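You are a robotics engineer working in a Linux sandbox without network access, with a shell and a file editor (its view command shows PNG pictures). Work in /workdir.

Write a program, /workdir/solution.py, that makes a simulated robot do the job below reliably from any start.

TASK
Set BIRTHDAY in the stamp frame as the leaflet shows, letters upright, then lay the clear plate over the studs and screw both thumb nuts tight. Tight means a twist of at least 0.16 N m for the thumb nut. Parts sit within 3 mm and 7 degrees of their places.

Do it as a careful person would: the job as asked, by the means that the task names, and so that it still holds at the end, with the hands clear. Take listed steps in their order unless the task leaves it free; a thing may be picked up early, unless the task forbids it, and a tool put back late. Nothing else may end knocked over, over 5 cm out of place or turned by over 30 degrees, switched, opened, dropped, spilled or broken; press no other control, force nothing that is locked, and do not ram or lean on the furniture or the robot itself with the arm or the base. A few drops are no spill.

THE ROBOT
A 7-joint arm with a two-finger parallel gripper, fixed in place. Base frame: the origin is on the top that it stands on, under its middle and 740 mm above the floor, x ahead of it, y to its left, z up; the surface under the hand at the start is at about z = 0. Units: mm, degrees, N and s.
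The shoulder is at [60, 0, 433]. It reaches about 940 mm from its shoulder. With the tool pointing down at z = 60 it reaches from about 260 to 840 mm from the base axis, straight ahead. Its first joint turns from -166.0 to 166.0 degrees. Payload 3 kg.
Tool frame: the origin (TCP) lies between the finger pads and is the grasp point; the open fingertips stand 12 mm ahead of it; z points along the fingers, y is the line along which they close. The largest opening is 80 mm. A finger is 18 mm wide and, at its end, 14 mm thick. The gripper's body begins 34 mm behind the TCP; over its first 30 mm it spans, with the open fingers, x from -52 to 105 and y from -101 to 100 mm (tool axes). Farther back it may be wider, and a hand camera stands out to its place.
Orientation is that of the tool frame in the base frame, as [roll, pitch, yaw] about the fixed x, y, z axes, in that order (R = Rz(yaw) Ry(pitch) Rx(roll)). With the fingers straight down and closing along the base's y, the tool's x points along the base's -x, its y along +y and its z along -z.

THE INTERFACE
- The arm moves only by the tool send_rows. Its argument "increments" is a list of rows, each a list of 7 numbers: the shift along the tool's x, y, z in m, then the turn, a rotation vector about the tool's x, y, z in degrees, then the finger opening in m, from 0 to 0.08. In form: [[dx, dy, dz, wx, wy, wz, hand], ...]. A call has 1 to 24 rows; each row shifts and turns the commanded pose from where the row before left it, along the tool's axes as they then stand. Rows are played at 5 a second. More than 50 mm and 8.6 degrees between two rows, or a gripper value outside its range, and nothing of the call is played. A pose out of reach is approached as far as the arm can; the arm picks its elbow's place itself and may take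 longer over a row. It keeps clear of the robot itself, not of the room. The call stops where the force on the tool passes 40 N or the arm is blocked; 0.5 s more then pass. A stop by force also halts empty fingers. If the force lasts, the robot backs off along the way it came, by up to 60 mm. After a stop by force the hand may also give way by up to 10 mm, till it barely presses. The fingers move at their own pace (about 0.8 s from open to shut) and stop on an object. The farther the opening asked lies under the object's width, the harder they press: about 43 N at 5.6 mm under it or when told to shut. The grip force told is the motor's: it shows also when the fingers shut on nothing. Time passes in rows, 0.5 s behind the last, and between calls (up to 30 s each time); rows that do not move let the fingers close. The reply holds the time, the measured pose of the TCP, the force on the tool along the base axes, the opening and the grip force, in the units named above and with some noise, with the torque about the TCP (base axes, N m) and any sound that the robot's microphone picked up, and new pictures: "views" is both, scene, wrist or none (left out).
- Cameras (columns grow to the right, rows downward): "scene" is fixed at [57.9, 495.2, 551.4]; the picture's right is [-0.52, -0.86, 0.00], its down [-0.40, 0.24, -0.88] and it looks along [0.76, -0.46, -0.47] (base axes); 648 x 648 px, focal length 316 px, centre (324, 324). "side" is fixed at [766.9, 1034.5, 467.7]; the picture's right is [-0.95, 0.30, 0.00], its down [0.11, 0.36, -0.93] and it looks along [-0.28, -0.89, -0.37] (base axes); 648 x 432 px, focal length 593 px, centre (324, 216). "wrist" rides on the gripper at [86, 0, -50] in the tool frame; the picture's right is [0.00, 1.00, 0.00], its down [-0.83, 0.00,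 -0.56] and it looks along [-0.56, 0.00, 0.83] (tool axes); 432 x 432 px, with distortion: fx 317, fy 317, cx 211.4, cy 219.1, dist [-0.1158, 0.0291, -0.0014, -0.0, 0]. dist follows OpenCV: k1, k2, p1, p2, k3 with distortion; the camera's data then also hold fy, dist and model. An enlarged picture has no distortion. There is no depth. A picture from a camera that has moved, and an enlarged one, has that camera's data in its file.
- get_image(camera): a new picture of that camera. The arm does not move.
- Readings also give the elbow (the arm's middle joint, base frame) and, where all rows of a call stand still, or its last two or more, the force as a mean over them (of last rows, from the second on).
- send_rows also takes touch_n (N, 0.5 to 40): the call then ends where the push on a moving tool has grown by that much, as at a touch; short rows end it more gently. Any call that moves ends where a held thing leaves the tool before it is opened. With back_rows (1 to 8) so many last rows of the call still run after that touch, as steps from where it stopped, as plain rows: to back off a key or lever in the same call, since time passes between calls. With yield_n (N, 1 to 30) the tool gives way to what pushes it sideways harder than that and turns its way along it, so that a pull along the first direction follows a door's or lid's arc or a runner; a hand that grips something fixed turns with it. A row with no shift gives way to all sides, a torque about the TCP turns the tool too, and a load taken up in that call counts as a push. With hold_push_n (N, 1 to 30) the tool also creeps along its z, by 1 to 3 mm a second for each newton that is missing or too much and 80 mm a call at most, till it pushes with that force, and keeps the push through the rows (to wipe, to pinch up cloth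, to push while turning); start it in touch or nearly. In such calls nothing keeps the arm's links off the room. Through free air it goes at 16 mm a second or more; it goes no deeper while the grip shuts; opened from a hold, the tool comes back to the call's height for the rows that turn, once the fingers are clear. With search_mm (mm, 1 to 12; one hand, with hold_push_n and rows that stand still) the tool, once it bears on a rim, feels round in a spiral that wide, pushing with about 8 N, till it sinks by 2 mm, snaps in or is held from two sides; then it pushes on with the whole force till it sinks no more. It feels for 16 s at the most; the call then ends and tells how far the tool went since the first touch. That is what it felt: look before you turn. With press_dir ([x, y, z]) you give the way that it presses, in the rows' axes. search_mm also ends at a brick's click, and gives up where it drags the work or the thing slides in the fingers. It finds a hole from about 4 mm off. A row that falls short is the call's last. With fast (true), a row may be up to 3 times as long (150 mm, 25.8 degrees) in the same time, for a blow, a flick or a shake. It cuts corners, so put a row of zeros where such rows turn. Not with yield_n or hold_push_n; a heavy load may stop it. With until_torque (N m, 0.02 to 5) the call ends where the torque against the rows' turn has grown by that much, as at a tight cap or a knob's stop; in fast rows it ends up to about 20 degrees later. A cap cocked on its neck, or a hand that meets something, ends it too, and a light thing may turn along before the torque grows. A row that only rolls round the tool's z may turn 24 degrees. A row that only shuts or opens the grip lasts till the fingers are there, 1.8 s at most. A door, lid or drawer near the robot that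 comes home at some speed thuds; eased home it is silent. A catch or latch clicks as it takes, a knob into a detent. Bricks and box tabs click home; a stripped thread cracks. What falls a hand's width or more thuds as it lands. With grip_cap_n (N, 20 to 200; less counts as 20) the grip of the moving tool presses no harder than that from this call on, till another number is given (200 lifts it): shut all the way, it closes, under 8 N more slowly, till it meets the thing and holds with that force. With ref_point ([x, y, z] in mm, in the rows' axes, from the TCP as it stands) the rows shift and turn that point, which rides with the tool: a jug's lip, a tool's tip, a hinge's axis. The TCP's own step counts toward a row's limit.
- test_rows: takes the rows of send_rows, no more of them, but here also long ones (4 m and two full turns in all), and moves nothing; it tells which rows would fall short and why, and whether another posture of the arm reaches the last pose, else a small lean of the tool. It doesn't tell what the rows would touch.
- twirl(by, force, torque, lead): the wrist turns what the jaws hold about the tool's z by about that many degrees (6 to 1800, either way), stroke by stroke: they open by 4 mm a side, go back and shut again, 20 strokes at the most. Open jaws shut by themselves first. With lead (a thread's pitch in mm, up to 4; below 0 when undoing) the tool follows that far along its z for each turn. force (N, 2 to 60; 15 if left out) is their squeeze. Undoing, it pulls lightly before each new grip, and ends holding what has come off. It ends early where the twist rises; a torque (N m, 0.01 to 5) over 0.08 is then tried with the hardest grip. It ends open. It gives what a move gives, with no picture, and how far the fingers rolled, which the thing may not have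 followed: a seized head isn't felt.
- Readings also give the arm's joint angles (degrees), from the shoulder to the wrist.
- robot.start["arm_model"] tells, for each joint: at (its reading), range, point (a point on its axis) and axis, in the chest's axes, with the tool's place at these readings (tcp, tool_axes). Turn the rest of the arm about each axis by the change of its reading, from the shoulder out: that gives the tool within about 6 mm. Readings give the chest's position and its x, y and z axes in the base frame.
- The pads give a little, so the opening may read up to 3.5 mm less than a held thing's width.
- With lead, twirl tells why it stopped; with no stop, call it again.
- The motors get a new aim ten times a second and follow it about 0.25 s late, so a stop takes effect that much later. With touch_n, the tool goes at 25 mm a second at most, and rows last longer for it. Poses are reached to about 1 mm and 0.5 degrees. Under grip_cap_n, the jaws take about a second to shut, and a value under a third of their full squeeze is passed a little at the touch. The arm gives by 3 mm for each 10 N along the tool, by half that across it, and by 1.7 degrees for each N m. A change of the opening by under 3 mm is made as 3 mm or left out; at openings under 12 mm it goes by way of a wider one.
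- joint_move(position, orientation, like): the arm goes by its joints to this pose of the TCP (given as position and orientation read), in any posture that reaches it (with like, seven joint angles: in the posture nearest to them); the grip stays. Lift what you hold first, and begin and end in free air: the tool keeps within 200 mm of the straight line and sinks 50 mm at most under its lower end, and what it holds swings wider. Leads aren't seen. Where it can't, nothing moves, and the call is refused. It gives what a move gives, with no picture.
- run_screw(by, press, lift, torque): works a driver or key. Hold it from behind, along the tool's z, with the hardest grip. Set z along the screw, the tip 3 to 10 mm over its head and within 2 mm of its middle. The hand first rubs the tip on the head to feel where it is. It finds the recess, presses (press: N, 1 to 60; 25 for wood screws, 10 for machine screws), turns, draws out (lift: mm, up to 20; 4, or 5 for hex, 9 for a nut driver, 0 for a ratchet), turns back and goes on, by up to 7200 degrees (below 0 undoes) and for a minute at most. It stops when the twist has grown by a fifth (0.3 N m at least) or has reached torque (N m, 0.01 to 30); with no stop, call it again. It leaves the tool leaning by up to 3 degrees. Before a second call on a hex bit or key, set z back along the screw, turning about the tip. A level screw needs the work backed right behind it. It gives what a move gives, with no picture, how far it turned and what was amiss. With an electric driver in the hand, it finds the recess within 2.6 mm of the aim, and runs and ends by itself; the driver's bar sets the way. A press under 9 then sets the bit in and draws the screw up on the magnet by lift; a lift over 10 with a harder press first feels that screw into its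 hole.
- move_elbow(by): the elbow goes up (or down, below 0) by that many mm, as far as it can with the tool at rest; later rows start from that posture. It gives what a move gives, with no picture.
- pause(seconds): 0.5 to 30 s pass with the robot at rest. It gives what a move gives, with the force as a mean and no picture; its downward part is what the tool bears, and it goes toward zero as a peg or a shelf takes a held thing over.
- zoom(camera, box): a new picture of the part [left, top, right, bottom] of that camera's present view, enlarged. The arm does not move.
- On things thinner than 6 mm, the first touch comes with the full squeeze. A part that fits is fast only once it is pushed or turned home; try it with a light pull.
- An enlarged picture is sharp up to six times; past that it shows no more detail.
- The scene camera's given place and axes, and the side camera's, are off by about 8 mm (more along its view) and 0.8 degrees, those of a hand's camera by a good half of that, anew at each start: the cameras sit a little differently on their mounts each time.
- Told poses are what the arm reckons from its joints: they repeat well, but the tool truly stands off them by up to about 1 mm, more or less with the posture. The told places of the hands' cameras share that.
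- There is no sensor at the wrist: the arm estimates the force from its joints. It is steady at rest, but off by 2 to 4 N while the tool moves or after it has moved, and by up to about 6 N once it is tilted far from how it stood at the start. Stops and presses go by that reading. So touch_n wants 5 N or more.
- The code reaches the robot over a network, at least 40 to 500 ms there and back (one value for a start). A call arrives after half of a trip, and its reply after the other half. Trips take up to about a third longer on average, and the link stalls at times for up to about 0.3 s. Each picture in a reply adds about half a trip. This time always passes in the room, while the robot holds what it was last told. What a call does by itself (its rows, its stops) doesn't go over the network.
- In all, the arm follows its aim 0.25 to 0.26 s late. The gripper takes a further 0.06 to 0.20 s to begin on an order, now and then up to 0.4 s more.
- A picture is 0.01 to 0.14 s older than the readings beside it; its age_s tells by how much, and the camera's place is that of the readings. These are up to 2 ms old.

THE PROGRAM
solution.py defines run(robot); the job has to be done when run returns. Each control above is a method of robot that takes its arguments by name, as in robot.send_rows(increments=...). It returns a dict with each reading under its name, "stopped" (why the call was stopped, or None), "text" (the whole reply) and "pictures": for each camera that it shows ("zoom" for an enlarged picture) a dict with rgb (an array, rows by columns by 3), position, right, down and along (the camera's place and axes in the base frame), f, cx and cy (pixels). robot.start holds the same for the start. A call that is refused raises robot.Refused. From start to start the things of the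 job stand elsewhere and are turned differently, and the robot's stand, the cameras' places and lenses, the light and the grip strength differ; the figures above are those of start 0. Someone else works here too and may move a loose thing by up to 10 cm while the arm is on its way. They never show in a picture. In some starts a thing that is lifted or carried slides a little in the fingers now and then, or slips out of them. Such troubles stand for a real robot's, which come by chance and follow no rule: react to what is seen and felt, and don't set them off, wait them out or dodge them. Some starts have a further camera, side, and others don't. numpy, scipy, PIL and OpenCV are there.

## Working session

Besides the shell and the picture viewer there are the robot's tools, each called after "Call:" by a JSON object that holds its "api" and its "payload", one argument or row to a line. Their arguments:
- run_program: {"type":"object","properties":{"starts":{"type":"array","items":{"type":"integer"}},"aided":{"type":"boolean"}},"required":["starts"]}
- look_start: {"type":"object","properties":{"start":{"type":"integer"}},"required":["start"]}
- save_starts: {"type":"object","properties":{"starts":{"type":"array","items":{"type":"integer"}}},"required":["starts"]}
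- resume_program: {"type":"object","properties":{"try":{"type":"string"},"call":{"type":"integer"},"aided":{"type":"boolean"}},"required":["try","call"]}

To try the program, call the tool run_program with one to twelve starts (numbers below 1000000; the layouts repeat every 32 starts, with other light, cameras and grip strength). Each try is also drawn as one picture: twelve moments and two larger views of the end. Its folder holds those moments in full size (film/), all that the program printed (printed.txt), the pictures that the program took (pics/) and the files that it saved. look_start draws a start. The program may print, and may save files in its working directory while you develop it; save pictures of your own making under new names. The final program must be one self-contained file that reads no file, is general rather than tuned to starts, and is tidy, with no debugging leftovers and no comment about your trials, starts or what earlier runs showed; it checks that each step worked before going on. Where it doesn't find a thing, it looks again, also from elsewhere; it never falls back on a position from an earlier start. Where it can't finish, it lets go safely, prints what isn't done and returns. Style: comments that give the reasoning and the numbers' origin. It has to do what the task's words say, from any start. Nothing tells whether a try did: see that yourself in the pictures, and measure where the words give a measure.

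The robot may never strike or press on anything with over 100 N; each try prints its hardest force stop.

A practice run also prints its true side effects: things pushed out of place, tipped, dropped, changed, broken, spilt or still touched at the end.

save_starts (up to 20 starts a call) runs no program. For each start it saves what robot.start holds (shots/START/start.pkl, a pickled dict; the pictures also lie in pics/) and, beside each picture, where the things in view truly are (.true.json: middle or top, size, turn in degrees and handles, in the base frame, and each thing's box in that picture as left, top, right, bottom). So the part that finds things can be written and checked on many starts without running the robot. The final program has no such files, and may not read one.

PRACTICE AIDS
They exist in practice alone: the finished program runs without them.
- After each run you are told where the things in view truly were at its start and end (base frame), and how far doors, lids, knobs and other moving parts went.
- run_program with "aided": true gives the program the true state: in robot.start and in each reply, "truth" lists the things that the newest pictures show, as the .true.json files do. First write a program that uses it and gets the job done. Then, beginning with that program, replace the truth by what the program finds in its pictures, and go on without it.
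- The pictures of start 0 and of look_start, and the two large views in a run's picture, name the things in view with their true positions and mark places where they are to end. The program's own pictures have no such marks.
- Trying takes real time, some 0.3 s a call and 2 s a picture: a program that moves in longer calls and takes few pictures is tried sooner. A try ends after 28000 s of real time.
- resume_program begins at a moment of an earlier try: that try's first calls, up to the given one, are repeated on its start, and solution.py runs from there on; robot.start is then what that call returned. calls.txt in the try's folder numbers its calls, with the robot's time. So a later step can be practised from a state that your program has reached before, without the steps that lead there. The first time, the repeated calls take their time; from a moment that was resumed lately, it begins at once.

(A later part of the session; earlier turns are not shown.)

```bash
cd /workdir && cat src/d_parts.py src/e_room.py
```

```text
# ---------------------------------------------------------------- seeing the loose parts
# The origin of a peg, a nut and the plate is the middle of its top face. A peg's y is its letter's up.
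HEAD = corners((-8, -11, -12), (8, 11, 0))
STEM = corners((-6, -8, -30), (6, 8, -12))
RUBBER = corners((-4.5, -6.5, -33), (4.5, 6.5, -30))
NUT = np.vstack([RING * r - UP * depth for r, depth in ((12, 0), (12, 10), (7, 14))])
PLATE = corners((-100, -15, -6), (100, 15, 0))
PLATE_HOLE, NUT_BORE, NUT_RIM = 4.0, 3.2, 12.0

# Hue from, hue to and least saturation, with the table balanced to TABLE_COLOUR. The wood of the
# table, rack and board has hues of 27 to 37 degrees at saturations under 0.58.
TABLE_COLOUR = np.array([1.15, 1.0, 0.79])
PAINT = {'B': (351, 369, 0.27), 'I': (10, 23, 0.53), 'R': (37, 65, 0.56), 'T': (85, 140, 0.27),
         'H': (150, 200, 0.25), 'D': (208, 252, 0.2), 'A': (255, 313, 0.17), 'Y': (316, 350, 0.22),
         'nut': (31, 60, 0.62)}
ALIKE = {'R': 'nut', 'nut': 'R'}    # brass and yellow paint
DARK_INK = 'IRY'
# Middle lines of the letters' strokes as x, y pairs, traced from the pegs.
POST = (-3.42, -5, -3.42, 8)
STROKES = {
    'B': (POST, (-3.4, 6.2, 1.2, 6.2, 2.6, 5.7, 3.15, 4.4, 2.6, 2.8, 1, 1.95, -3.4, 1.95),
          (1, 1.95, 3, 1.2, 3.75, -0.45, 3.1, -2.1, 1.3, -2.7, -3.4, -2.7)),
    'I': ((0, -5, 0, 8),),
    'R': (POST, (-3.4, 6.2, 1.2, 6.2, 2.8, 5.5, 3.4, 3.8, 2.8, 2.1, 1.2, 1.35, -3.4, 1.35), (1.1, 1.2, 4.5, -4.4)),
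    'T': ((0, -5, 0, 6), (-3.6, 6.2, 3.6, 6.2)),
    'H': (POST, (3.42, -5, 3.42, 8), (-3.4, 1.9, 3.4, 1.9)),
    'D': (POST, (-3.4, 6.2, 0, 6.2, 2.3, 5.3, 3.5, 3.5, 3.8, 1.75, 3.5, 0, 2.3, -1.8, 0, -2.7, -3.4, -2.7)),
    'A': ((-4.5, -4.7, 0, 7.6, 4.5, -4.7), (-2.5, 0, 2.5, 0)),
    'Y': ((0, -5, 0, 1.4), (-4.3, 8, 0, 1.4, 4.3, 8))}


def ink_depth(letter, x, y):
    """How many mm a point of a peg's top lies inside the ink; below 0 outside it."""
    # Upright strokes are 2.2 mm thick and level ones 1.75.
    p = np.stack([x, y * 1.26], -1)[..., None, :]
    lines = [np.reshape(stroke, (-1, 2)) * (1, 1.26) for stroke in STROKES[letter]]
    a, b = np.vstack([s[:-1] for s in lines]), np.vstack([s[1:] for s in lines])
    t = np.clip(((p - a) * (b - a)).sum(-1) / ((b - a) ** 2).sum(-1), 0, 1)
    depth = np.minimum(1.1 - norm(p - a - t[..., None] * (b - a), axis=-1).min(-1), 5.3 - abs(y - 1.75))
    return np.maximum(depth, np.minimum(4.85 - abs(x), 0.8 - abs(y + 7.35)))    # the underline


@functools.cache
def ink_edges(letter):
    y, x = np.mgrid[-10:10:0.05, -7:7:0.05]
    outlines, _ = cv2.findContours((ink_depth(letter, x, y) > 0).astype(np.uint8), cv2.RETR_LIST, cv2.CHAIN_APPROX_NONE)
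    p = np.vstack([outline[::10, 0] for outline in outlines]) * 0.05 - (7, 10)
    inward = np.stack([ink_depth(letter, *(p + d).T) - ink_depth(letter, *(p - d).T) for d in 0.15 * np.eye(2)], 1)
    straight = norm(inward, axis=1) > 0.27
    outward = np.pad(-unit(inward), ((0, 0), (0, 1)))
    points = np.pad(p, ((0, 0), (0, 1))) + outward * ink_depth(letter, *p.T)[:, None]
    return np.stack([points, np.cross(UP, outward), outward], 1)[straight]


def paint_image(view, letter):
    """Brighter on a peg's paint than on its ink."""
    colours = view.colours()
    return colours.max(2) if letter in DARK_INK else 300 - colours.min(2)


def paint_mask(view, kind):
    hue, saturation, value = cv2.split(cv2.cvtColor(view.colours(), cv2.COLOR_RGB2HSV))
    low, high, least = PAINT[kind]
    return ((wrap(hue, low) < high) & (saturation > least) & (value > 30) & (view.hidden == 0)).astype(np.uint8)


def paint_spots(view, kind, height=20.0, faint=False):
    """Where patches of that paint lie which are about the size of a peg's head or a nut. With
    `faint` slivers count, too: a peg that stands on its head shows only a rim of its paint."""
    size = max(1, int(3 * view.scale(view.on_level(view.centre, height))))
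    mask = cv2.morphologyEx(paint_mask(view, kind), cv2.MORPH_CLOSE, np.ones((size + 1, size + 1), np.uint8))
    size = (size // 3 if faint else size) | 1
    count, labels, stats, middles = cv2.connectedComponentsWithStats(
        cv2.morphologyEx(mask, cv2.MORPH_OPEN, np.ones((size, size), np.uint8)))
    spots = []
    for k in range(1, count):
        point = view.on_level(middles[k], height)
        if (30 if faint else 60) < stats[k, cv2.CC_STAT_AREA] / view.scale(point) ** 2 < 1600:
            spots.append((point, (labels == k).astype(np.uint8)))
    return spots


def read_letter(view, letter, near, slack, tinted=False):
    """The pose of an upright peg with that letter within `slack` mm of `near`, or None. Its paint
    has to match, too, unless it may be tinted by the plate."""
    step = 0.5
    image = paint_image(view, letter)
    level = pose(near)
    face, shown = view.flatten(level, (slack + 13, slack + 13), step, image / 100)
    painted = view.flatten(level, (slack + 13, slack + 13), step, paint_mask(view, letter).astype(np.float32))[0]
    if not shown.any():
        return None
    y, x = np.mgrid[-10:10.1:0.25, -7:7.1:0.25]
    glyph = np.clip(-2 * ink_depth(letter, x, y), -1, 1)

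    def paint(u, v):
        return map_coordinates(glyph, [(v * step + 10) * 4, (u * step + 7) * 4], order=1, cval=np.nan)

    for score, column, row, angle in pattern_matches(face, shown, (paint, int(12.5 / step)), range(0, 360, 8), 2):
        # Glare can bleach the top, but then some side of the head still shows its paint.
        bare = painted[max(row - 30, 0):row + 30, max(column - 30, 0):column + 30].mean() < 0.03
        if score < 0.6 or bare and not tinted:
            continue
        T = level @ flat((column - len(face) // 2) * step, (row - len(face) // 2) * step, 0, angle)
        T, met = fit_edges(view, image, T, ink_edges(letter), UPRIGHT, (1.0, 0.7, 0.5), True, 0.004)
        if met > 0.8:
            return T
    return None


WAYS = np.array([rot('z', a)[:2, 0] for a in np.arange(0, 360, 7.5)])


def extents(pixels):
    """How far a shape reaches in each of 48 ways. That describes its convex outline."""
    return (pixels @ WAYS.T).max(-2)


def triangulate(views, pixels):
    """The point that is nearest to the rays through these pixels."""
    across = [np.eye(3) - np.outer(ray, ray) for view, at in zip(views, pixels) for ray in [unit(view.rays(at))]]
    return np.linalg.solve(sum(across), sum(A @ view.eye for A, view in zip(across, views)))


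def outline_fits(sights, body, orientations):
    """Poses in which a convex body's outline is like the masks' in these views, best first.

    The masks' middles tell where it is, so nothing is assumed about what it rests on."""
    views = [view for view, _ in sights]
    seen = [extents(cv2.convexHull(cv2.findNonZero(mask))[:, 0].astype(float)) + 0.4 for _, mask in sights]
    middle = triangulate(views, [reach @ WAYS / (len(WAYS) / 2) for reach in seen])
    own = body - body.mean(0)

    def misses(points):
        return np.concatenate([(extents(view.project(points)) - reach) / view.scale(middle)
                               for view, reach in zip(views, seen)], -1)

    left = orientations[np.argsort(abs(misses(own @ orientations.transpose(0, 2, 1) + middle)).mean(1))]
    while len(left):
        T = pose(middle, left[0])
        fit = least_squares(lambda x: np.r_[misses(apply(moved(T, x), own)), 0.05 * x], np.zeros(6),
                            loss='soft_l1', f_scale=0.4, max_nfev=15)
        yield moved(T, fit.x) @ pose(-body.mean(0))
        # Those within 30 degrees of it would end the same.
        left = left[(left[:, :, 2] @ left[0][:, 2] < 0.87) | (abs(left[:, :, 1] @ left[0][:, 1]) < 0.87)]


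def peg_edges(view, T, creases=True):
    """The edges of a peg's head and stem that the camera sees. They are rounded, so that those
    between two seen faces, the creases, are less exact than its outline."""
    eye = apply(inv(T), view.eye)
    boxes = [(body.min(0) + 0.05, body.max(0) - 0.05) for body in (HEAD, STEM)]
    rows = []
    for (low, high), other in zip(boxes, boxes[::-1]):
        for along, (i, j) in enumerate(((1, 2), (2, 0), (0, 1))):
            for a, b in itertools.product((-1, 1), repeat=2):
                points = np.tile(low, (8, 1))
                points[:, along] = np.linspace(low[along] + 1.2, high[along] - 1.2, 8)
                points[:, i], points[:, j] = (high if a > 0 else low)[i], (high if b > 0 else low)[j]
                faces = int(a * (eye - points[0])[i] > 0) + int(b * (eye - points[0])[j] > 0)
                if faces == 0 or faces == 2 and not creases:
                    continue
                ray = eye - points + 1e-6
                ends = np.sort([(other[0] - 0.3 - points) / ray, (other[1] + 0.3 - points) / ray], 0)
                covered = np.maximum(ends[0].max(1), 0) < ends[1].min(1)
                rows += [(p, np.eye(3)[along], np.cross(np.eye(3)[along], eye - p) / 100) for p in points[~covered]]
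    return np.array(rows)


def nut_edges(view, T):
    """The rims and sides of the nut's head, boss and bore that the camera sees."""
    eye = apply(inv(T), view.eye)
    near = RING @ eye > 12
    if eye[2] < -5:
        return np.vstack([circle_edges(NUT_RIM, -10), circle_edges(NUT_BORE, -14, -1), circle_edges(7, -14),
                          circle_edges(NUT_RIM)[near]])
    aside = unit(np.cross(UP, eye))
    boss = np.vstack([circle_edges(7, -14)[near], [(7 * side * aside - z * UP, UP, side * aside)
                                                   for side in (-1, 1) for z in np.arange(10.5, 13.6, 0.5)]])
    # The head hides the points whose rays pass its lower face.
    passing = boss[:, 0] + (eye - boss[:, 0]) * (-10 - boss[:, 0, 2:]) / (eye[2] - boss[:, 0, 2:])
    # Seen from less than 12 degrees above, the bore is too thin a slit.
    bore = circle_edges(NUT_BORE, 0, -1)[:len(RING) * (unit(eye)[2] > 0.2)]
    return np.vstack([circle_edges(NUT_RIM), bore, circle_edges(NUT_RIM, -10)[near], boss[norm(passing[:, :2], axis=1) > 12.5]])


def upright_nut(view, near, slack):
    """The pose of an upright nut within `slack` mm of `near`, or None. It is found by its dark
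    bore, since glare can bleach the brass."""
    step = 0.5
    level = pose(near)
    image, shown = view.flatten(level, (slack + 12, slack + 12), step, np.log(red_image(view) + 12))
    if not shown.any():
        return None

    def paint(x, y):
        r = np.hypot(x, y) * step
        return np.where(r < 10, -1.0 * (r < NUT_BORE), np.nan)

    for score, column, row, _ in pattern_matches(image, shown, (paint, int(11 / step)), [0], 3):
        if score > 0.5:
            T = level @ pose(((column - len(image) // 2) * step, (row - len(image) // 2) * step, 0))
            T, met = fit_edges(view, view.colours(), T, nut_edges(view, T), [0, 1, 2], (2.0, 1.2, 0.7), faint=0.008)
            if met > 0.8:
                return T
    return None


def plate_image(view):
    """Darker where green outweighs red and blue. It does by 10 % on the plate, in light and shade
    alike, by 3 % on the table, and not at all on wood and on the holder."""
    red, green, blue = cv2.split(view.colours())
    return 120 - 300 * np.clip((green - (red + blue) / 2) / (green + 12), 0, 0.12)


def slab_edges(view, T, edges, thickness):
    """A slab's outline, from the edges of its top: the sides that face the camera end at their foot."""
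    eye, edges = apply(inv(T), view.eye), edges.copy()
    edges[(((eye - edges[:, 0]) * edges[:, 2]).sum(1) > 0) == (eye[2] > 0), 0, 2] = -thickness
    return edges


PLATE_EDGES = np.vstack([rectangle_edges(0, 200, 30, spacing=2.5)]
                        + [circle_edges(PLATE_HOLE, 0, -1, x)[::2] for x in (-STUD_X, STUD_X)])


def fit_plate(views, guesses, free, reaches):
    """The best fit of the plate's outline from these first guesses, and the share of it that is met."""
    images = [plate_image(view) for view in views]

    def fit(T):
        for reach in reaches:
            T, met = fit_views([(view, image, slab_edges(view, T, PLATE_EDGES, 6)) for view, image in zip(views, images)],
                               T, free, (reach,), True, 0.003)
        return T, met

    return max(map(fit, guesses), key=lambda answer: answer[1])


def lengthwise(T, most, step):
    """Guesses along the plate's length, which only its ends and holes tell."""
    return [T @ pose((x, 0, 0)) for x in sorted(range(-most, most + 1, step), key=abs)]


def match_plate(view, near, slack, least):
    """The rough pose of the plate, lying level within `slack` mm of the point `near`, or None."""
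    step, rim = 2.0, 10.0
    image, shown = view.flatten(pose(near - 3 * UP), (slack + 115, slack + 115), step, -plate_image(view) / 100)
    if not shown.any():
        return None

    def paint(x, y):
        out = np.maximum(abs(x) * step - 100, abs(y) * step - 15)
        return np.where(out < rim, 1.0 * (out < 0), np.nan)

    score, column, row, angle = pattern_matches(image, shown, (paint, int(115 / step)), range(0, 180, 3), 1)[0]
    return pose(near) @ flat((column - len(image) // 2) * step, (row - len(image) // 2) * step, 0, angle) if score > least else None


def locate_plate(views, near, tops):
    """The plate's pose from views from several sides, or None. `tops` are the heights at which it
    can lie level."""
    matches = {view: T for view in views for T in [match_plate(view, near, 60, 0.3)] if T is not None}
    if not matches:
        return None
    guesses = [shifted(T, view.on_level(view.project(T[:3, 3]), top) - T[:3, 3]) for view, T in matches.items() for top in (6, 26, 47)]
    if len(matches) > 1:
        first = guesses[0][:3, 0]
        a, b = (triangulate(matches, [view.project(apply(T, (x * np.sign(T[:3, 0] @ first), 0, 0))) for view, T in matches.items()])
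                for x in (-100, 100))
        along, across = unit(b - a), unit(np.cross(UP, b - a))
        guesses.append(pose((a + b) / 2, np.column_stack([along, across, np.cross(along, across)])))
    # Its outline tells its place to 1 mm and its slope to half a degree, but its roll about its
    # length only to 10 degrees. So it counts as level wherever its height allows that.
    unrolled = [0, 1, 2, 4, 5]
    T, _ = fit_plate(views, guesses, unrolled, (12.0, 8.0, 4.0, 2.0))
    T, _ = fit_plate(views, lengthwise(T, 72, 8), unrolled, (5.0, 2.5, 1.5))
    top = min(tops, key=lambda z: abs(z - T[2, 3]))
    if abs(T[2, 3] - top) < 2.5 and abs(T[2, 0]) < 0.02:
        T, _ = fit_plate(views, [flat(*T[:2, 3], top, yaw_of(T))], LEVEL, (2.5, 1.5))
    else:
        rolled = [T @ pose(-3 * UP, rot('x', roll)) @ pose(3 * UP) for roll in (0, -20, 20, -50, 50, 90)]
        T, _ = fit_plate(views, rolled, ALL, (6.0, 3.0, 1.5))
    # From this far the views disagree by a millimetre, so each one judges the fit by itself.
    met = np.mean([fit_plate([view], [T], [0, 1, 2, 5], (2.5, 1.2))[1] for view in views])
    dbg('   plate', T[:3, 3], 'yaw %.1f tilt %.1f met %.2f' % (yaw_of(T), tilt_of(T), met), len(matches))
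    return T if met > 0.62 and apply(T, PLATE)[:, 2].min() > -5 else None


# ---------------------------------------------------------------- what the hand must keep clear of
RACK_SIZE, BOARD_SIZE = (210.0, 112.0, 18.0), (360.0, 75.0, 9.0)
RAIL_TOP = 18.0     # the plate comes on two rails on the board
LEAFLET_WIDTH, LEAFLET_DEPTH, LEAFLET_HEIGHT = 420.0, 193.0, 265.0


def box(T, low, high):
    """A box as its middle's pose and its half sizes."""
    low, high = np.array(low, float), np.array(high, float)
    return T @ pose((low + high) / 2), (high - low) / 2


def block(T, width, depth, height):
    return box(T, (-width / 2, -depth / 2, 0), (width / 2, depth / 2, height))


def outside(points, half):
    """Distance from a box, for points in its axes; below 0 inside it."""
    d = abs(points) - half
    return norm(np.maximum(d, 0), axis=-1) + np.minimum(d.max(-1), 0)


def edge_points(T, half):
    rows = []
    for along in range(3):
        t = np.linspace(-1, 1, int(half[along] / 2) + 2)
        for a, b in itertools.product((-1, 1), repeat=2):
            rows.append(np.roll(np.stack(np.broadcast_arrays(t, a, b), 1), along, 1) * half)
    return apply(T, np.vstack(rows))


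@functools.cache
def hand_boxes(gap):
    """Low and high corners of the hand's parts in the tool's axes, the fingertips first."""
    y = gap / 2
    fingers = [((-9, y, -6), (9, y + 14, 12)), ((-10, y + 4, -14), (10, y + 20, -6)), ((-11, y + 6, -36), (11, y + 26, -14))]
    boxes = [b for low, high in fingers for b in ((low, high), ((low[0], -high[1], low[2]), (high[0], -low[1], high[2])))]
    boxes += [((-30, -101, -105), (30, 101, -35)), ((-52, -26, -100), (-29, 26, -42)),
              ((68, -16, -85), (105, 16, -42)), ((30, -20, -110), (80, 20, -62))]
    return np.array(boxes, float)


class Room:
    """Named groups of boxes."""

    def __init__(self):
        self.things = {}
        self.put('table', [block(pose(-50 * UP), 4000, 4000, 50)], edges=False)
        # The robot's stand; a mast rises from one of its rear corners.
        self.put('stand', [box(np.eye(4), (-200, -122, 0), (145, 225, 100)), block(pose((-155, 180, 100)), 70, 70, 700)])

    def put(self, name, boxes, edges=True):
        points = np.vstack([edge_points(*b) for b in boxes]) if edges and boxes else np.zeros((0, 3))
        self.things[name] = (boxes, points)
        self.cache = {}

    def shrunk(self, by):
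        """The room with the sides of all things drawn in by that many mm."""
        room = Room()
        for name, (boxes, points) in self.things.items():
            room.put(name, [(T, np.maximum(half - (by, by, 0), 1)) for T, half in boxes], len(points) > 0)
        return room

    def without(self, names):
        names = frozenset(names)
        if names not in self.cache:
            things = [thing for name, thing in self.things.items() if name not in names]
            boxes = [b for thing in things for b in thing[0]]
            self.cache[names] = (np.array([inv(T) for T, _ in boxes]), np.array([half for _, half in boxes]),
                                 np.vstack([thing[1] for thing in things]))
        return self.cache[names]

    def distance(self, points, but=()):
        """Each point's distance from the nearest thing."""
        into, halves, _ = self.without(but)
        return outside(np.atleast_2d(points) @ into[:, :3, :3].transpose(0, 2, 1) + into[:, None, :3, 3], halves[:, None]).min(0)

    def away(self, point, *names):
        """The point's distance from the nearest of these things."""
        return min((outside(apply(inv(T), point), half) for name in names for T, half in self.things.get(name, ([],))[0]),
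                   default=np.inf)

    def clearance(self, T, gap, but=(), load=None):
        """The least distance from the hand, the wrist and the points of a load to any thing."""
        boxes = hand_boxes(round(gap))
        own = np.vstack([corners(*b) for b in boxes] + ([] if load is None else [load]))
        wrist = wrist_of(T)
        # The wrist and the forearm, which runs from it to above the shoulder, count as balls.
        balls = np.vstack([apply(T, [(0, 0, -140), (0, 0, -200), (0, 0, -250)]), wrist,
                           wrist + 110 * unit(SHOULDER + 250 * UP - wrist)])
        least = (self.distance(np.vstack([apply(T, own), balls]), but)
                 - np.r_[np.zeros(len(own)), 58, 58, 58, 70, 62]).min()
        points = (self.without(but)[2] - T[:3, 3]) @ T[:3, :3]
        points = points[(abs(points + (-25, 0, 50)) < (110, 130, 95)).all(1)]
        if len(points):
            least = min(least, outside(points[:, None] - boxes.mean(1), (boxes[:, 1] - boxes[:, 0]) / 2).min())
        return least

    def route(self, A, B, gap, load=None):
        """Poses from A to B: up, across at the least height that clears everything, and down."""
        routes = []
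        # A low way keeps a fall short. Loose parts may be where they weren't seen, but stand no
        # more than 40 mm high.
        own = np.vstack([corners(*b) for b in hand_boxes(round(gap))] + ([] if load is None else [load]))
        lowest = 48 - min((own @ T[2, :3]).min() for T in (A, B))
        for height in (lowest, lowest + 25, lowest + 55, 180, 250, 330, 400):
            a, b = (reachable(at_height(T, max(T[2, 3], height))) for T in (A, B))
            across = sweep(a, b)
            poses = [T for P, Q in zip([a] + across, across) for T in line(P, Q, 25, 10)]
            clear = min(self.clearance(T, gap, load=load) for T in poses)
            up, down = (line(P, Q, 30) if norm(P - Q) > 1 else [] for P, Q in ((A, a), (b, B)))
            routes.append((clear, up + across + down))
            if clear > min(12, self.clearance(a, gap, load=load) - 1, self.clearance(b, gap, load=load) - 1):
                return routes[-1][1]
        clear, poses = max(routes, key=lambda r: r[0])
        if clear < 0:
            raise Trouble('there is no clear way for the hand')
        return poses

    def floors(self, point, slack):
        """The heights that a thing near this point may rest at."""
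        heights = [0.0]
        for name in ('board', 'rack', 'frame'):
            for T, half in self.things.get(name, ([], None))[0][:1]:
                away = outside(apply(inv(T), point)[:2], half[:2])
                if away < slack:
                    heights = ([] if away < -slack else heights) + [T[2, 3] + half[2]]
        return heights


class Plan:
    """The survey's pictures laid over one another, as seen from above, in the frame's axes."""
    STEP, HALF = 2.0, (460, 380)

    def __init__(self, views, frame):
        self.views = views
        self.origin = frame @ pose((-110, 0, -frame[2, 3]))

    def layers(self, z, feature):
        layers = [view.flatten(shifted(self.origin, z * UP), self.HALF, self.STEP, feature(view.colours()))
                  for view in self.views]
        return np.ma.array([image for image, _ in layers], mask=[~shown for _, shown in layers])

    def place(self, column, row, angle=0.0):
        return self.origin @ flat(column * self.STEP - self.HALF[0], row * self.STEP - self.HALF[1], 0, angle)

    def points(self, columns, rows):
        return apply(self.origin, np.column_stack([columns * self.STEP - self.HALF[0], rows * self.STEP - self.HALF[1], 0 * rows]))

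    def find(self, z, feature, pattern):
        image = np.ma.median(self.layers(z, feature), 0)
        score, *place = pattern_matches(image.filled(0).astype(np.float32) * 4, ~np.ma.getmaskarray(image),
                                        pattern, np.arange(-9, 9.1, 1), 1)[0]
        dbg('   plan', round(score, 2))
        return self.place(*place) if score > 0.4 else None

    def wooden(self, size):
        """The rack or the board: their wood is redder than the table's. Only the rim counts, since
        things lie on them."""
        def paint(x, y):
            out = np.maximum(abs(x) * self.STEP - size[0] / 2, abs(y) * self.STEP - size[1] / 2)
            return np.where(abs(out) < 12, 1.0 * (out < 0), np.nan)

        def redness(colours):
            return np.log(colours[..., 0] / colours[..., 1])

        T = self.find(size[2], lambda colours: np.clip(redness(colours), 0.14, 0.34),
                      (paint, int((np.hypot(*size[:2]) / 2 + 17) / self.STEP)))
        if T is None:
            return None
        # Its sides look like its top, which puts that match up to 7 mm off; the outline is exact.
        top, rim = shifted(T, size[2] * UP), rectangle_edges(0, *size[:2], spacing=4.0, inset=5.0)
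        sights = [(view, 100 - 100 * redness(view.colours()), slab_edges(view, top, rim, size[2])) for view in self.views]
        return at_height(fit_views(sights, top, LEVEL, (8.0, 4.0, 2.0), True, 0.003)[0], 0)

    def leaflet(self):
        """The middle of the leaflet's foot: its paper is bluer than the table."""
        def paint(x, y):
            x, y = abs(x) * self.STEP - LEAFLET_WIDTH / 2, y * self.STEP
            return np.where((x < 30) & (y > -12) & (y < 24), 1.0 * ((x < 0) & (y > 0)), np.nan)

        return self.find(0, lambda c: np.clip(np.log(c[..., 2] / c[..., 1]), -0.24, -0.08),
                         (paint, int((LEAFLET_WIDTH / 2 + 32) / self.STEP)))

    def bare(self):
        """Where at least one picture shows bare table, and where any shows anything."""
        def like_table(colours):
            hue, saturation, _ = cv2.split(cv2.cvtColor(colours, cv2.COLOR_RGB2HSV))
            return ((hue > 26) & (hue < 65) & (saturation > 0.15) & (saturation < 0.44)).astype(np.float32)

        layers = self.layers(0, like_table)
        return layers.max(0).filled(0) > 0.5, layers.count(0) > 0
```

```bash
cd /workdir && cat src/f_kinds.py src/g_start.py
```

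```text
# ---------------------------------------------------------------- the parts and their grasps
# `tool` is in the part's axes. A rough grasp isn't square to the part, which may turn in it.
Grasp = collections.namedtuple('Grasp', 'cost tool width rough', defaults=[False])


def grasp(cost, width, centre, yaw, pitch, depth, aside=0.0):
    """The grasp that has the point `centre` between the pads, `depth` mm ahead of the TCP."""
    axes = hand(yaw, pitch)
    return Grasp(cost, pose(np.array(centre) - axes @ (aside, 0, depth), axes), width)


def on_floor(view, T, height, slack):
    """A picture tells a thing's direction better than its distance. So a thing that is seen at
    about this height is slid along its ray onto it; otherwise the answer is None."""
    if T is None or abs(T[2, 3] - height) > slack:
        return None
    return pose(view.on_level(view.project(T[:3, 3]), height), T[:3, :3])


def best_slide(view, axes, marks):
    """Tries all slides of up to 8 mm and pivots of up to 24 degrees in the plane y = 0 of `axes`,
    and returns the one, as for moved(), that puts the marks' edges on steps in their pictures.
    The camera itself may be up to 1.5 mm off sideways."""
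    asides = np.arange(-1.5, 1.6, 0.5)
    slides = np.array(list(itertools.product(np.arange(-8, 8.1, 0.25), np.arange(-6, 6.1, 1.5), range(-24, 25, 2))))
    x, z, c, s = slides[:, :1], slides[:, 1:2], np.cos(np.radians(slides[:, 2:])), np.sin(np.radians(slides[:, 2:]))
    scale = view.scale(axes[:3, 3])
    # Of two like fits, the one nearer to no slide wins.
    score = -0.02 * np.sqrt(norm(slides / (2, 3, 6), axis=1)) - 0.02 * abs(asides[:, None])
    sideways = view.project(apply(axes, (0, 1, 0))) - view.project(axes[:3, 3])
    for image, edges, signed in marks:
        points, tangents, outward = placed_edges(axes, edges)
        at = view.project(points)
        shown = view.shows(at)
        normal = unit(view.project(points + 0.1 * tangents) - at)[:, ::-1] * (1, -1)
        normal *= np.sign(((view.project(points + 0.1 * outward) - at) * normal).sum(1))[:, None]
        p = edges[shown, 0]
        slid = np.stack(np.broadcast_arrays(c * p[:, 0] + s * p[:, 2] + x, p[:, 1], c * p[:, 2] - s * p[:, 0] + z), -1)
        projected = view.project(apply(axes, slid))
        log = cv2.GaussianBlur(np.log(image + 12), (0, 0), 0.2 * scale).reshape(*image.shape[:2], -1)
        gradients = np.gradient(log, axis=(1, 0))
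        for row, y in zip(score, asides):
            pixels = np.clip(np.round(projected + y * sideways), 0, view.size - 1).astype(int)
            slope = sum(gradients[k][pixels[..., 1], pixels[..., 0]] * normal[shown, k, None] for k in (0, 1))
            # A step of 15 % in a colour counts nearly in full, and a stronger one no more.
            row += np.tanh((slope[..., 0] if signed else norm(slope, axis=2)) * scale / 0.25).mean(1)
    y, best = np.unravel_index(score.argmax(), score.shape)
    x, z, pivot = slides[best]
    return np.array([x, asides[y], z, 0, pivot, 0])


class Part:
    """A loose thing. T is its pose as last seen, or None, and `last` where its middle was last known.
    In the hand, `grip` is its grasp and `held` its pose in the tool's axes."""
    turns = (0,)                # the turns about its axis that leave it the same
    # The ways to set it down, as an axis to tip it about and angles. It rests at the first angle,
    # and settles there when it is let go at another: one grasp can't turn it by over 85 degrees.
    stands, lies = [('y', 0)], []
    perches = ()                # the heights that it may come to rest at when it falls on the frame
    squeeze = 25.0
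    hover = 55.0                # from this high over its grasp the camera has all of it in view
    steady = 4.0                # a pivot in the fingers under this many degrees is not told from none

    def __init__(self, name, paint=None):
        self.name, self.paint = name, paint
        self.T = self.held = self.last = self.grip = None
        self.upset = False      # whether it lay or leaned when it was last seen
        self.riders = {}        # the parts that are mounted on it, and their poses in its axes
        self.failed = []        # the tool poses at which a grasp of it failed

    @property
    def points(self):
        return np.vstack(self.bodies)

    @property
    def middle(self):
        return self.points.mean(0)

    def boxes(self, T):
        return [box(T, body.min(0), body.max(0)) for body in self.bodies] \
            + [b for part, own in self.riders.items() for b in part.boxes(T @ own)]

    def outline(self, T):
        return np.vstack([edge_points(*b) for b in self.boxes(T)])

    def floor(self, T):
        return apply(T, self.points)[:, 2].min()

    def standing(self, axes, at):
        """The pose with these axes in which it rests on the table round that point."""
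        return pose((*(at - axes @ self.middle)[:2], -(self.points @ axes[2]).min()), axes)

    def rough_grasps(self):
        """Grasps of its head from all sides as it lies, with the fingers closing level."""
        centre, grasps = apply(self.T, self.bodies[0].mean(0)), []
        for yaw, pitch, (depth, extra) in itertools.product(range(0, 360, 15), range(-50, 51, 10), ((8, 0), (11, 0.7), (14, 2.0))):
            tool = inv(self.T) @ grasp(0, 0, centre, yaw, pitch, depth).tool
            across = apply(inv(tool), self.points)[:, 1]
            width = np.ptp(across)
            grasps.append(Grasp(extra + width / 30, tool @ pose((0, across.min() + width / 2, 0)), width, True))
        return grasps

    def spot(self, view, point):
        """The patch of its paint that is nearest to the point, or None."""
        for faint in (False, True):
            spots = [(norm(view.project(p) - view.project(point)) / view.scale(point), mask)
                     for p, mask in paint_spots(view, self.paint, point[2], faint)]
            away, mask = min(spots, key=lambda s: s[0], default=(99, None))
            if away < 28:
                return mask
        return None

    def paint_share(self, view, mask, T):
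        """How much of the mask lies on its painted body."""
        return (mask & view.outline(apply(T, self.painted))).sum() / mask.sum()

    def as_known(self, view):
        """Its pose if it still is about where it was seen, else None."""
        if not self.upset:
            return self.upright(view, self.last, self.floor(self.T))
        # One picture can't better the three that were used for a part that lies or leans.
        mask = self.spot(view, apply(self.T, self.painted.mean(0)))
        return self.T if mask is not None and self.paint_share(view, mask, self.T) > 0.7 else None

    def settled(self, T, axes=None):
        """The pose, turned about its head to these axes, or else into the nearest way of resting on a
        level top. It is kept from reaching into the table."""
        if axes is None:
            ups = [(rot(axis, angle) @ rot('z', turn))[2] for axis, angle, *_ in self.lies + [('y', 0), ('y', 180)]
                   for turn in self.turns]
            up = T[:3, :3] @ max(ups, key=lambda up: up @ T[2, :3])
            axes = rotvec(unit(np.cross(up, UP)) * np.degrees(np.arccos(min(up[2], 1)))) @ T[:3, :3]
        head = self.bodies[0].mean(0)
        T = pose(apply(T, head), axes) @ pose(-head)
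        return shifted(T, max(-self.floor(T), 0) * UP)

    def fallen(self, sights, floors):
        """Its pose from views and their masks, when it isn't upright, and a score of up to 1.
        The paint's outline gives some likely poses; the edges tell them apart."""
        orientations = np.array([rot('z', yaw) @ rot('y', tilt) @ rot('z', roll) for yaw in range(0, 360, 15)
                                 for tilt in range(20, 181, 20) for roll in self.rolls])
        images = [view.colours() for view, _ in sights]

        def best(guesses):
            fits = []
            for T in guesses:
                for reaches in ((2.5, 1.5), (1.2, 0.8)):
                    T, met = fit_views([(view, image, self.all_edges(view, T)) for (view, _), image in zip(sights, images)],
                                       T, ALL, reaches, faint=0.008)
                share = np.mean([self.paint_share(*sight, T) for sight in sights])
                fits.append((T, met * share * (self.floor(T) > -3)))
            dbg('   fits', self.name, [(float(round(s, 2)), round(np.degrees(np.arccos(T[2, 2])))) for T, s in fits])
            return max(fits, key=lambda fit: fit[1])

        guesses = list(itertools.islice(outline_fits(sights, self.painted, orientations), 8))
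        # Shade and glare spoil the outline, but most parts end up flat on something. On its head a
        # part shows least of its paint.
        on_head = [self.settled(guesses[0], rot('z', roll) @ rot('x', 180)) for roll in self.rolls]
        first = best(guesses + [self.settled(T) for T in guesses] + on_head)
        # Where only one face shows as paint, that fit has the axis right but may be rolled about it.
        return max(first, best(self.lying_along(first[0], floors)), key=lambda fit: fit[1])

    def lying_along(self, T, floors):
        """The poses in which it lies on these floors with its head and its axis about as at T."""
        head, heading = self.bodies[0].mean(0), np.degrees(np.arctan2(T[1, 2], T[0, 2]))
        for (axis, angle, *_), floor, turn in itertools.product(self.lies[::2], floors, (0, 180)):
            tipped = rot(axis, angle)
            axes = rot('z', heading + turn - np.degrees(np.arctan2(tipped[1, 2], tipped[0, 2]))) @ tipped
            rest = pose(apply(T, head), axes) @ pose(-head)
            yield shifted(rest, (floor - self.floor(rest)) * UP)

    def fit_held(self, view, tool, held):
        """Its pose in the fingers, and the share of its edges met. The pads leave it free to
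        slide and to pivot between them."""
        T = tool @ held
        middle = apply(T, self.bodies[0].mean(0))
        ray = unit(middle - view.eye)
        across = unit(np.cross(tool[:3, 1], ray))
        # In these axes z is the ray, along which the picture tells least.
        axes = pose(middle, np.column_stack([across, np.cross(ray, across), ray]))
        own = inv(axes) @ T
        slide = best_slide(view, axes, [(image, np.stack(placed_edges(own, edges), 1), signed)
                                        for image, edges, signed in self.marks(view, T)])
        axes = moved(axes, slide)
        edges = np.stack(placed_edges(own, self.edges(view, axes @ own)), 1)
        axes, _ = fit_edges(view, view.colours(), axes, edges, [0, 1], (0.8,), faint=0.004)
        axes, met = fit_edges(view, view.colours(), axes, edges, [0, 1, 2, 4], (0.5, 0.4), faint=0.004)
        return inv(tool) @ axes @ own, met

    def marks(self, view, T):
        """What it is known by: pictures, each with edges and whether their sign counts."""
        return [(view.colours(), self.edges(view, T), False)]


class Peg(Part):
    bodies = (HEAD, STEM, RUBBER)
    painted, rolls, all_edges = HEAD, range(0, 180, 30), staticmethod(peg_edges)
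    # It lies on its head's edge and its stem's end.
    lies = [('y', 84, 98), ('y', -84, -98), ('x', 81, 95), ('x', -81, -95)]
    perches = (8, 15, 22)       # in a socket, seated or stuck
    reach = 36.0                # how much is enlarged round it
    # The fingers are 18 mm wide and the sockets 17 apart, so a grasp off the head's middle clears
    # the neighbour. Only a peg that has fallen over is taken by its stem.
    grasps = [grasp(cost + extra, width, (0, 0, -6), yaw, pitch, depth, aside)
              for yaw, width, cost in ((0, 22, 0), (180, 22, 0), (90, 16, 0.3), (270, 16, 0.3))
              for pitch in (*range(-110, 111, 10), -35, 35)
              for depth, aside, extra in ((8, 0, 0), (8, 2.5, 0.1), (8, -2.5, 0.1), (11, 0, 0.7),
                                          (11, 3, 0.9), (11, -3, 0.9), (14, 0, 2.0))] \
        + [grasp(1.0 + extra, width, (0, 0, -24), yaw, pitch, depth)
           for yaw, width in ((0, 16), (180, 16), (90, 12), (270, 12))
           for pitch in range(80, 281, 10) for depth, extra in ((8, 0), (11, 0.7), (14, 2.0))]

    def __init__(self, letter):
        super().__init__('peg ' + letter, letter)

    def upright(self, view, point, floor):
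        near = view.on_level(view.project(point), floor + PEG_HEIGHT)
        return on_floor(view, read_letter(view, self.paint, near, 16), floor + PEG_HEIGHT, 5)

    def edges(self, view, T):
        return np.vstack([peg_edges(view, T, creases=False)] + [edges for _, edges, _ in self.marks(view, T)[1:]])

    def marks(self, view, T):
        ink = [(paint_image(view, self.paint), ink_edges(self.paint)[::2], True)]
        # Of a peg that lay, it isn't known which way round the letter stands.
        readable = not self.upset and bool(apply(inv(T), view.eye)[2] > 20)
        return [(view.colours(), peg_edges(view, T), False)] + ink * readable


class Nut(Part):
    bodies = (corners((-11, -11, -10), (11, 11, 0)), corners((-6, -6, -14), (6, 6, -10)))
    turns = range(0, 360, 15)
    painted, rolls, all_edges = NUT, [0], staticmethod(nut_edges)
    stands, lies = [('y', 0, -15, 15)], [('y', 90, 80, 105)]
    perches = (47, 53)          # on the plate, or on a stud's tip
    reach = 30.0
    grasps = [grasp(extra, 23, (0, 0, -5), 0, pitch, depth) for pitch in range(-180, 180, 5)
              for depth, extra in ((6, 0), (9, 0.5), (12, 1.5), (14, 2.5))]

    @property
    def points(self):
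        return NUT

    def boxes(self, T):
        return [box(T @ flat(0, 0, 0, yaw), (-11.3, -5, -12), (11.3, 5, 0)) for yaw in range(0, 180, 45)]

    def upright(self, view, point, floor):
        near = view.on_level(view.project(point), floor + 14)
        return on_floor(view, upright_nut(view, near, 14), floor + 14, 4.5)

    def fallen(self, sights, floors):
        T, score = super().fallen(sights, floors)
        # Its x is turned to point up the slope, so that one of its grasps closes level.
        return T @ flat(0, 0, 0, np.degrees(np.arctan2(T[2, 1], T[2, 0]))), score

    def edges(self, view, T):
        return nut_edges(view, T)


class Plate(Part):
    bodies = (PLATE,)
    turns = (0, 180)
    perches = (41, 48, 55)      # over both studs, over one, or on their tips
    reach = 120.0
    squeeze = 30.0
    hover = 145.0
    steady = 1.5
    # Gripped 35 mm off its middle, one of its holes lies in the camera's view.
    grasps = [grasp(abs(x + 35) / 40 + extra, 30, (x, 0, -3), 0, pitch, depth) for x in range(-85, 86, 10)
              for pitch in range(-25, 41, 5) for depth, extra in ((6, 0), (8, 0.3), (10, 0.8))]

    def fit_held(self, view, tool, held):
        T, met = fit_plate([view], lengthwise(tool @ held, 8, 4), ALL, (3.0, 1.5, 0.8))
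        return inv(tool) @ T, met

    def as_known(self, view):
        T, met = fit_plate([view], lengthwise(self.T, 48, 8), LEVEL, (4.0, 2.0, 1.0))
        dbg('   plate as known', T[:3, 3] - self.T[:3, 3], 'met %.2f' % met)
        return T if met > 0.45 else None


class Frame(Part):
    bodies = (corners((-105, -22, -16.5), (105, 22, 0)),
              *(corners((x - r, -r, 0), (x + r, r, top)) for x in (-STUD_X, STUD_X)
                for r, top in ((7.5, COLLAR_TOP), (3, STUD_TOP))))
    middle = np.zeros(3)
    squeeze = 40.0
    hover = 110.0

    @property
    def clamped(self):
        return any(isinstance(part, Plate) for part in self.riders)

    @property
    def points(self):
        """It stands on its pegs' tips once the plate keeps them from being pushed up."""
        return np.vstack([*self.bodies] + [RUBBER + PEG_TOP * UP] * self.clamped)

    @property
    def grasps(self):
        """By its sides near the middle, where it hangs level. Only 6.5 mm of them stand out of the
        holder. Grasps are left out in which the hand would meet what is on the frame."""
        room = Room()
        room.put(self.name, self.boxes(np.eye(4)))
        grasps = [grasp(abs(x) / 25 + extra, 44, (x, 0, 9 * np.sin(np.radians(pitch)) - depth), yaw, pitch, 12)
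                  for x in range(-30, 31, 10) for yaw in (0, 180) for pitch in range(0, 21, 5)
                  for depth, extra in ((11, 0), (5.3, 0.3))]
        return [grip for grip in grasps if room.clearance(grip.tool, 56, ('table', 'stand')) > 3]


# ---------------------------------------------------------------- getting to know the place
HIGH = 380.0    # the fingers then pass over all that stands on the table; the leaflet is 265 high


def frame_sightings(arm):
    """Likely places of the frame, each with the camera and picture that show it."""
    found = [(score, name, view, T) for name, picture in arm.robot.start['pictures'].items()
             for view in [View(picture)] for score, T in frame_candidates(view)]
    for _, name, view, T in sorted(found, key=lambda f: -f[0])[:5]:
        yield name, view, T
    # The hand starts near the job. It looks all round from there, then from nearer the base.
    start = within(arm.T[:3, 3], 380, 520)
    for spot in (start, within(start, 380, 380)):
        spot[2] = HIGH
        arm.straight(at_height(arm.aim, HIGH), 40)
        for roll in (0, 55, 105, -55, -110, -160):
            arm.swing(pose(spot, hand(azimuth(spot) - roll)))
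            view = arm.picture()
            for _, T in frame_candidates(view)[:2]:
                yield 'wrist', view, T
            # The arm may have been in the fixed camera's way.
            if roll in (105, -160):
                view = View(arm.robot.get_image(camera='scene')['pictures']['scene'])
                for _, T in frame_candidates(view)[:2]:
                    yield 'scene', view, T


def calibrate(arm, frame):
    """Measures the hand camera's mounting on the frame's sockets, and returns the frame's pose or None.

    The told mounting is off by some 5 mm and half a degree; a peg has 0.5 mm of play."""
    views = []
    for roll, distance, slant in ((0, 240, 35), (85, 200, 25), (0, 140, 30), (-90, 150, 30),
                                  (-170, 200, 20), (-90, 260, 35)):
        arm.swing(vantage(frame[:3, 3], roll, distance, slant), 2)
        view = arm.zoom(apply(frame, [(-70, 0, 0), (70, 0, 0)]), 22)
        match = view and match_sockets(view, frame, 14, 3)
        if match is not None:
            views.append((view, match))
    if len(views) < 4:
        return None
    frame, mount, miss = fit_mount(views, frame)
    if miss > 0.5:
        return None
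    arm.mount = mount
    dbg('FRAME', frame[:3, 3], yaw_of(frame), 'mount', arm.mount[:3, 3], turn_between(np.eye(4), arm.mount), 'miss', miss, len(views))
    for view, _ in views:
        view.T = view.told @ arm.mount
    return numbers_in_front([view for view, _ in views], frame)


def find_frame(arm):
    """The frame's pose. Each sighting is checked in an enlargement, and then from close by."""
    for name, view, guess in frame_sightings(arm):
        box = view.box_round(apply(guess, [(-110, 0, 0), (110, 0, 0)]), 35)
        if box is None or name == 'wrist' and norm(view.told[:3, 3] - (arm.T @ arm.camera)[:3, 3]) > 5:
            continue
        T = match_sockets(View(arm.robot.zoom(camera=name, box=box)['pictures']['zoom']), guess, 40, 6)
        dbg('sighting', name, guess[:3, 3], T if T is None else T[:3, 3])
        if T is None:
            continue
        arm.straight(at_height(arm.aim, HIGH), 40)
        over = vantage(T[:3, 3], 0, 300, 22)
        arm.swing(reachable(at_height(over, HIGH)), 0)
        arm.swing(over)
        view = arm.zoom(apply(T, [(-110, 0, 0), (110, 0, 0)]), 50)
        T = view and match_sockets(view, T, 60, 9)
        T = None if T is None else calibrate(arm, at_height(T, FRAME_TOP))
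        if T is not None:
            return T
    raise Trouble('the stamp frame is not to be seen')
```

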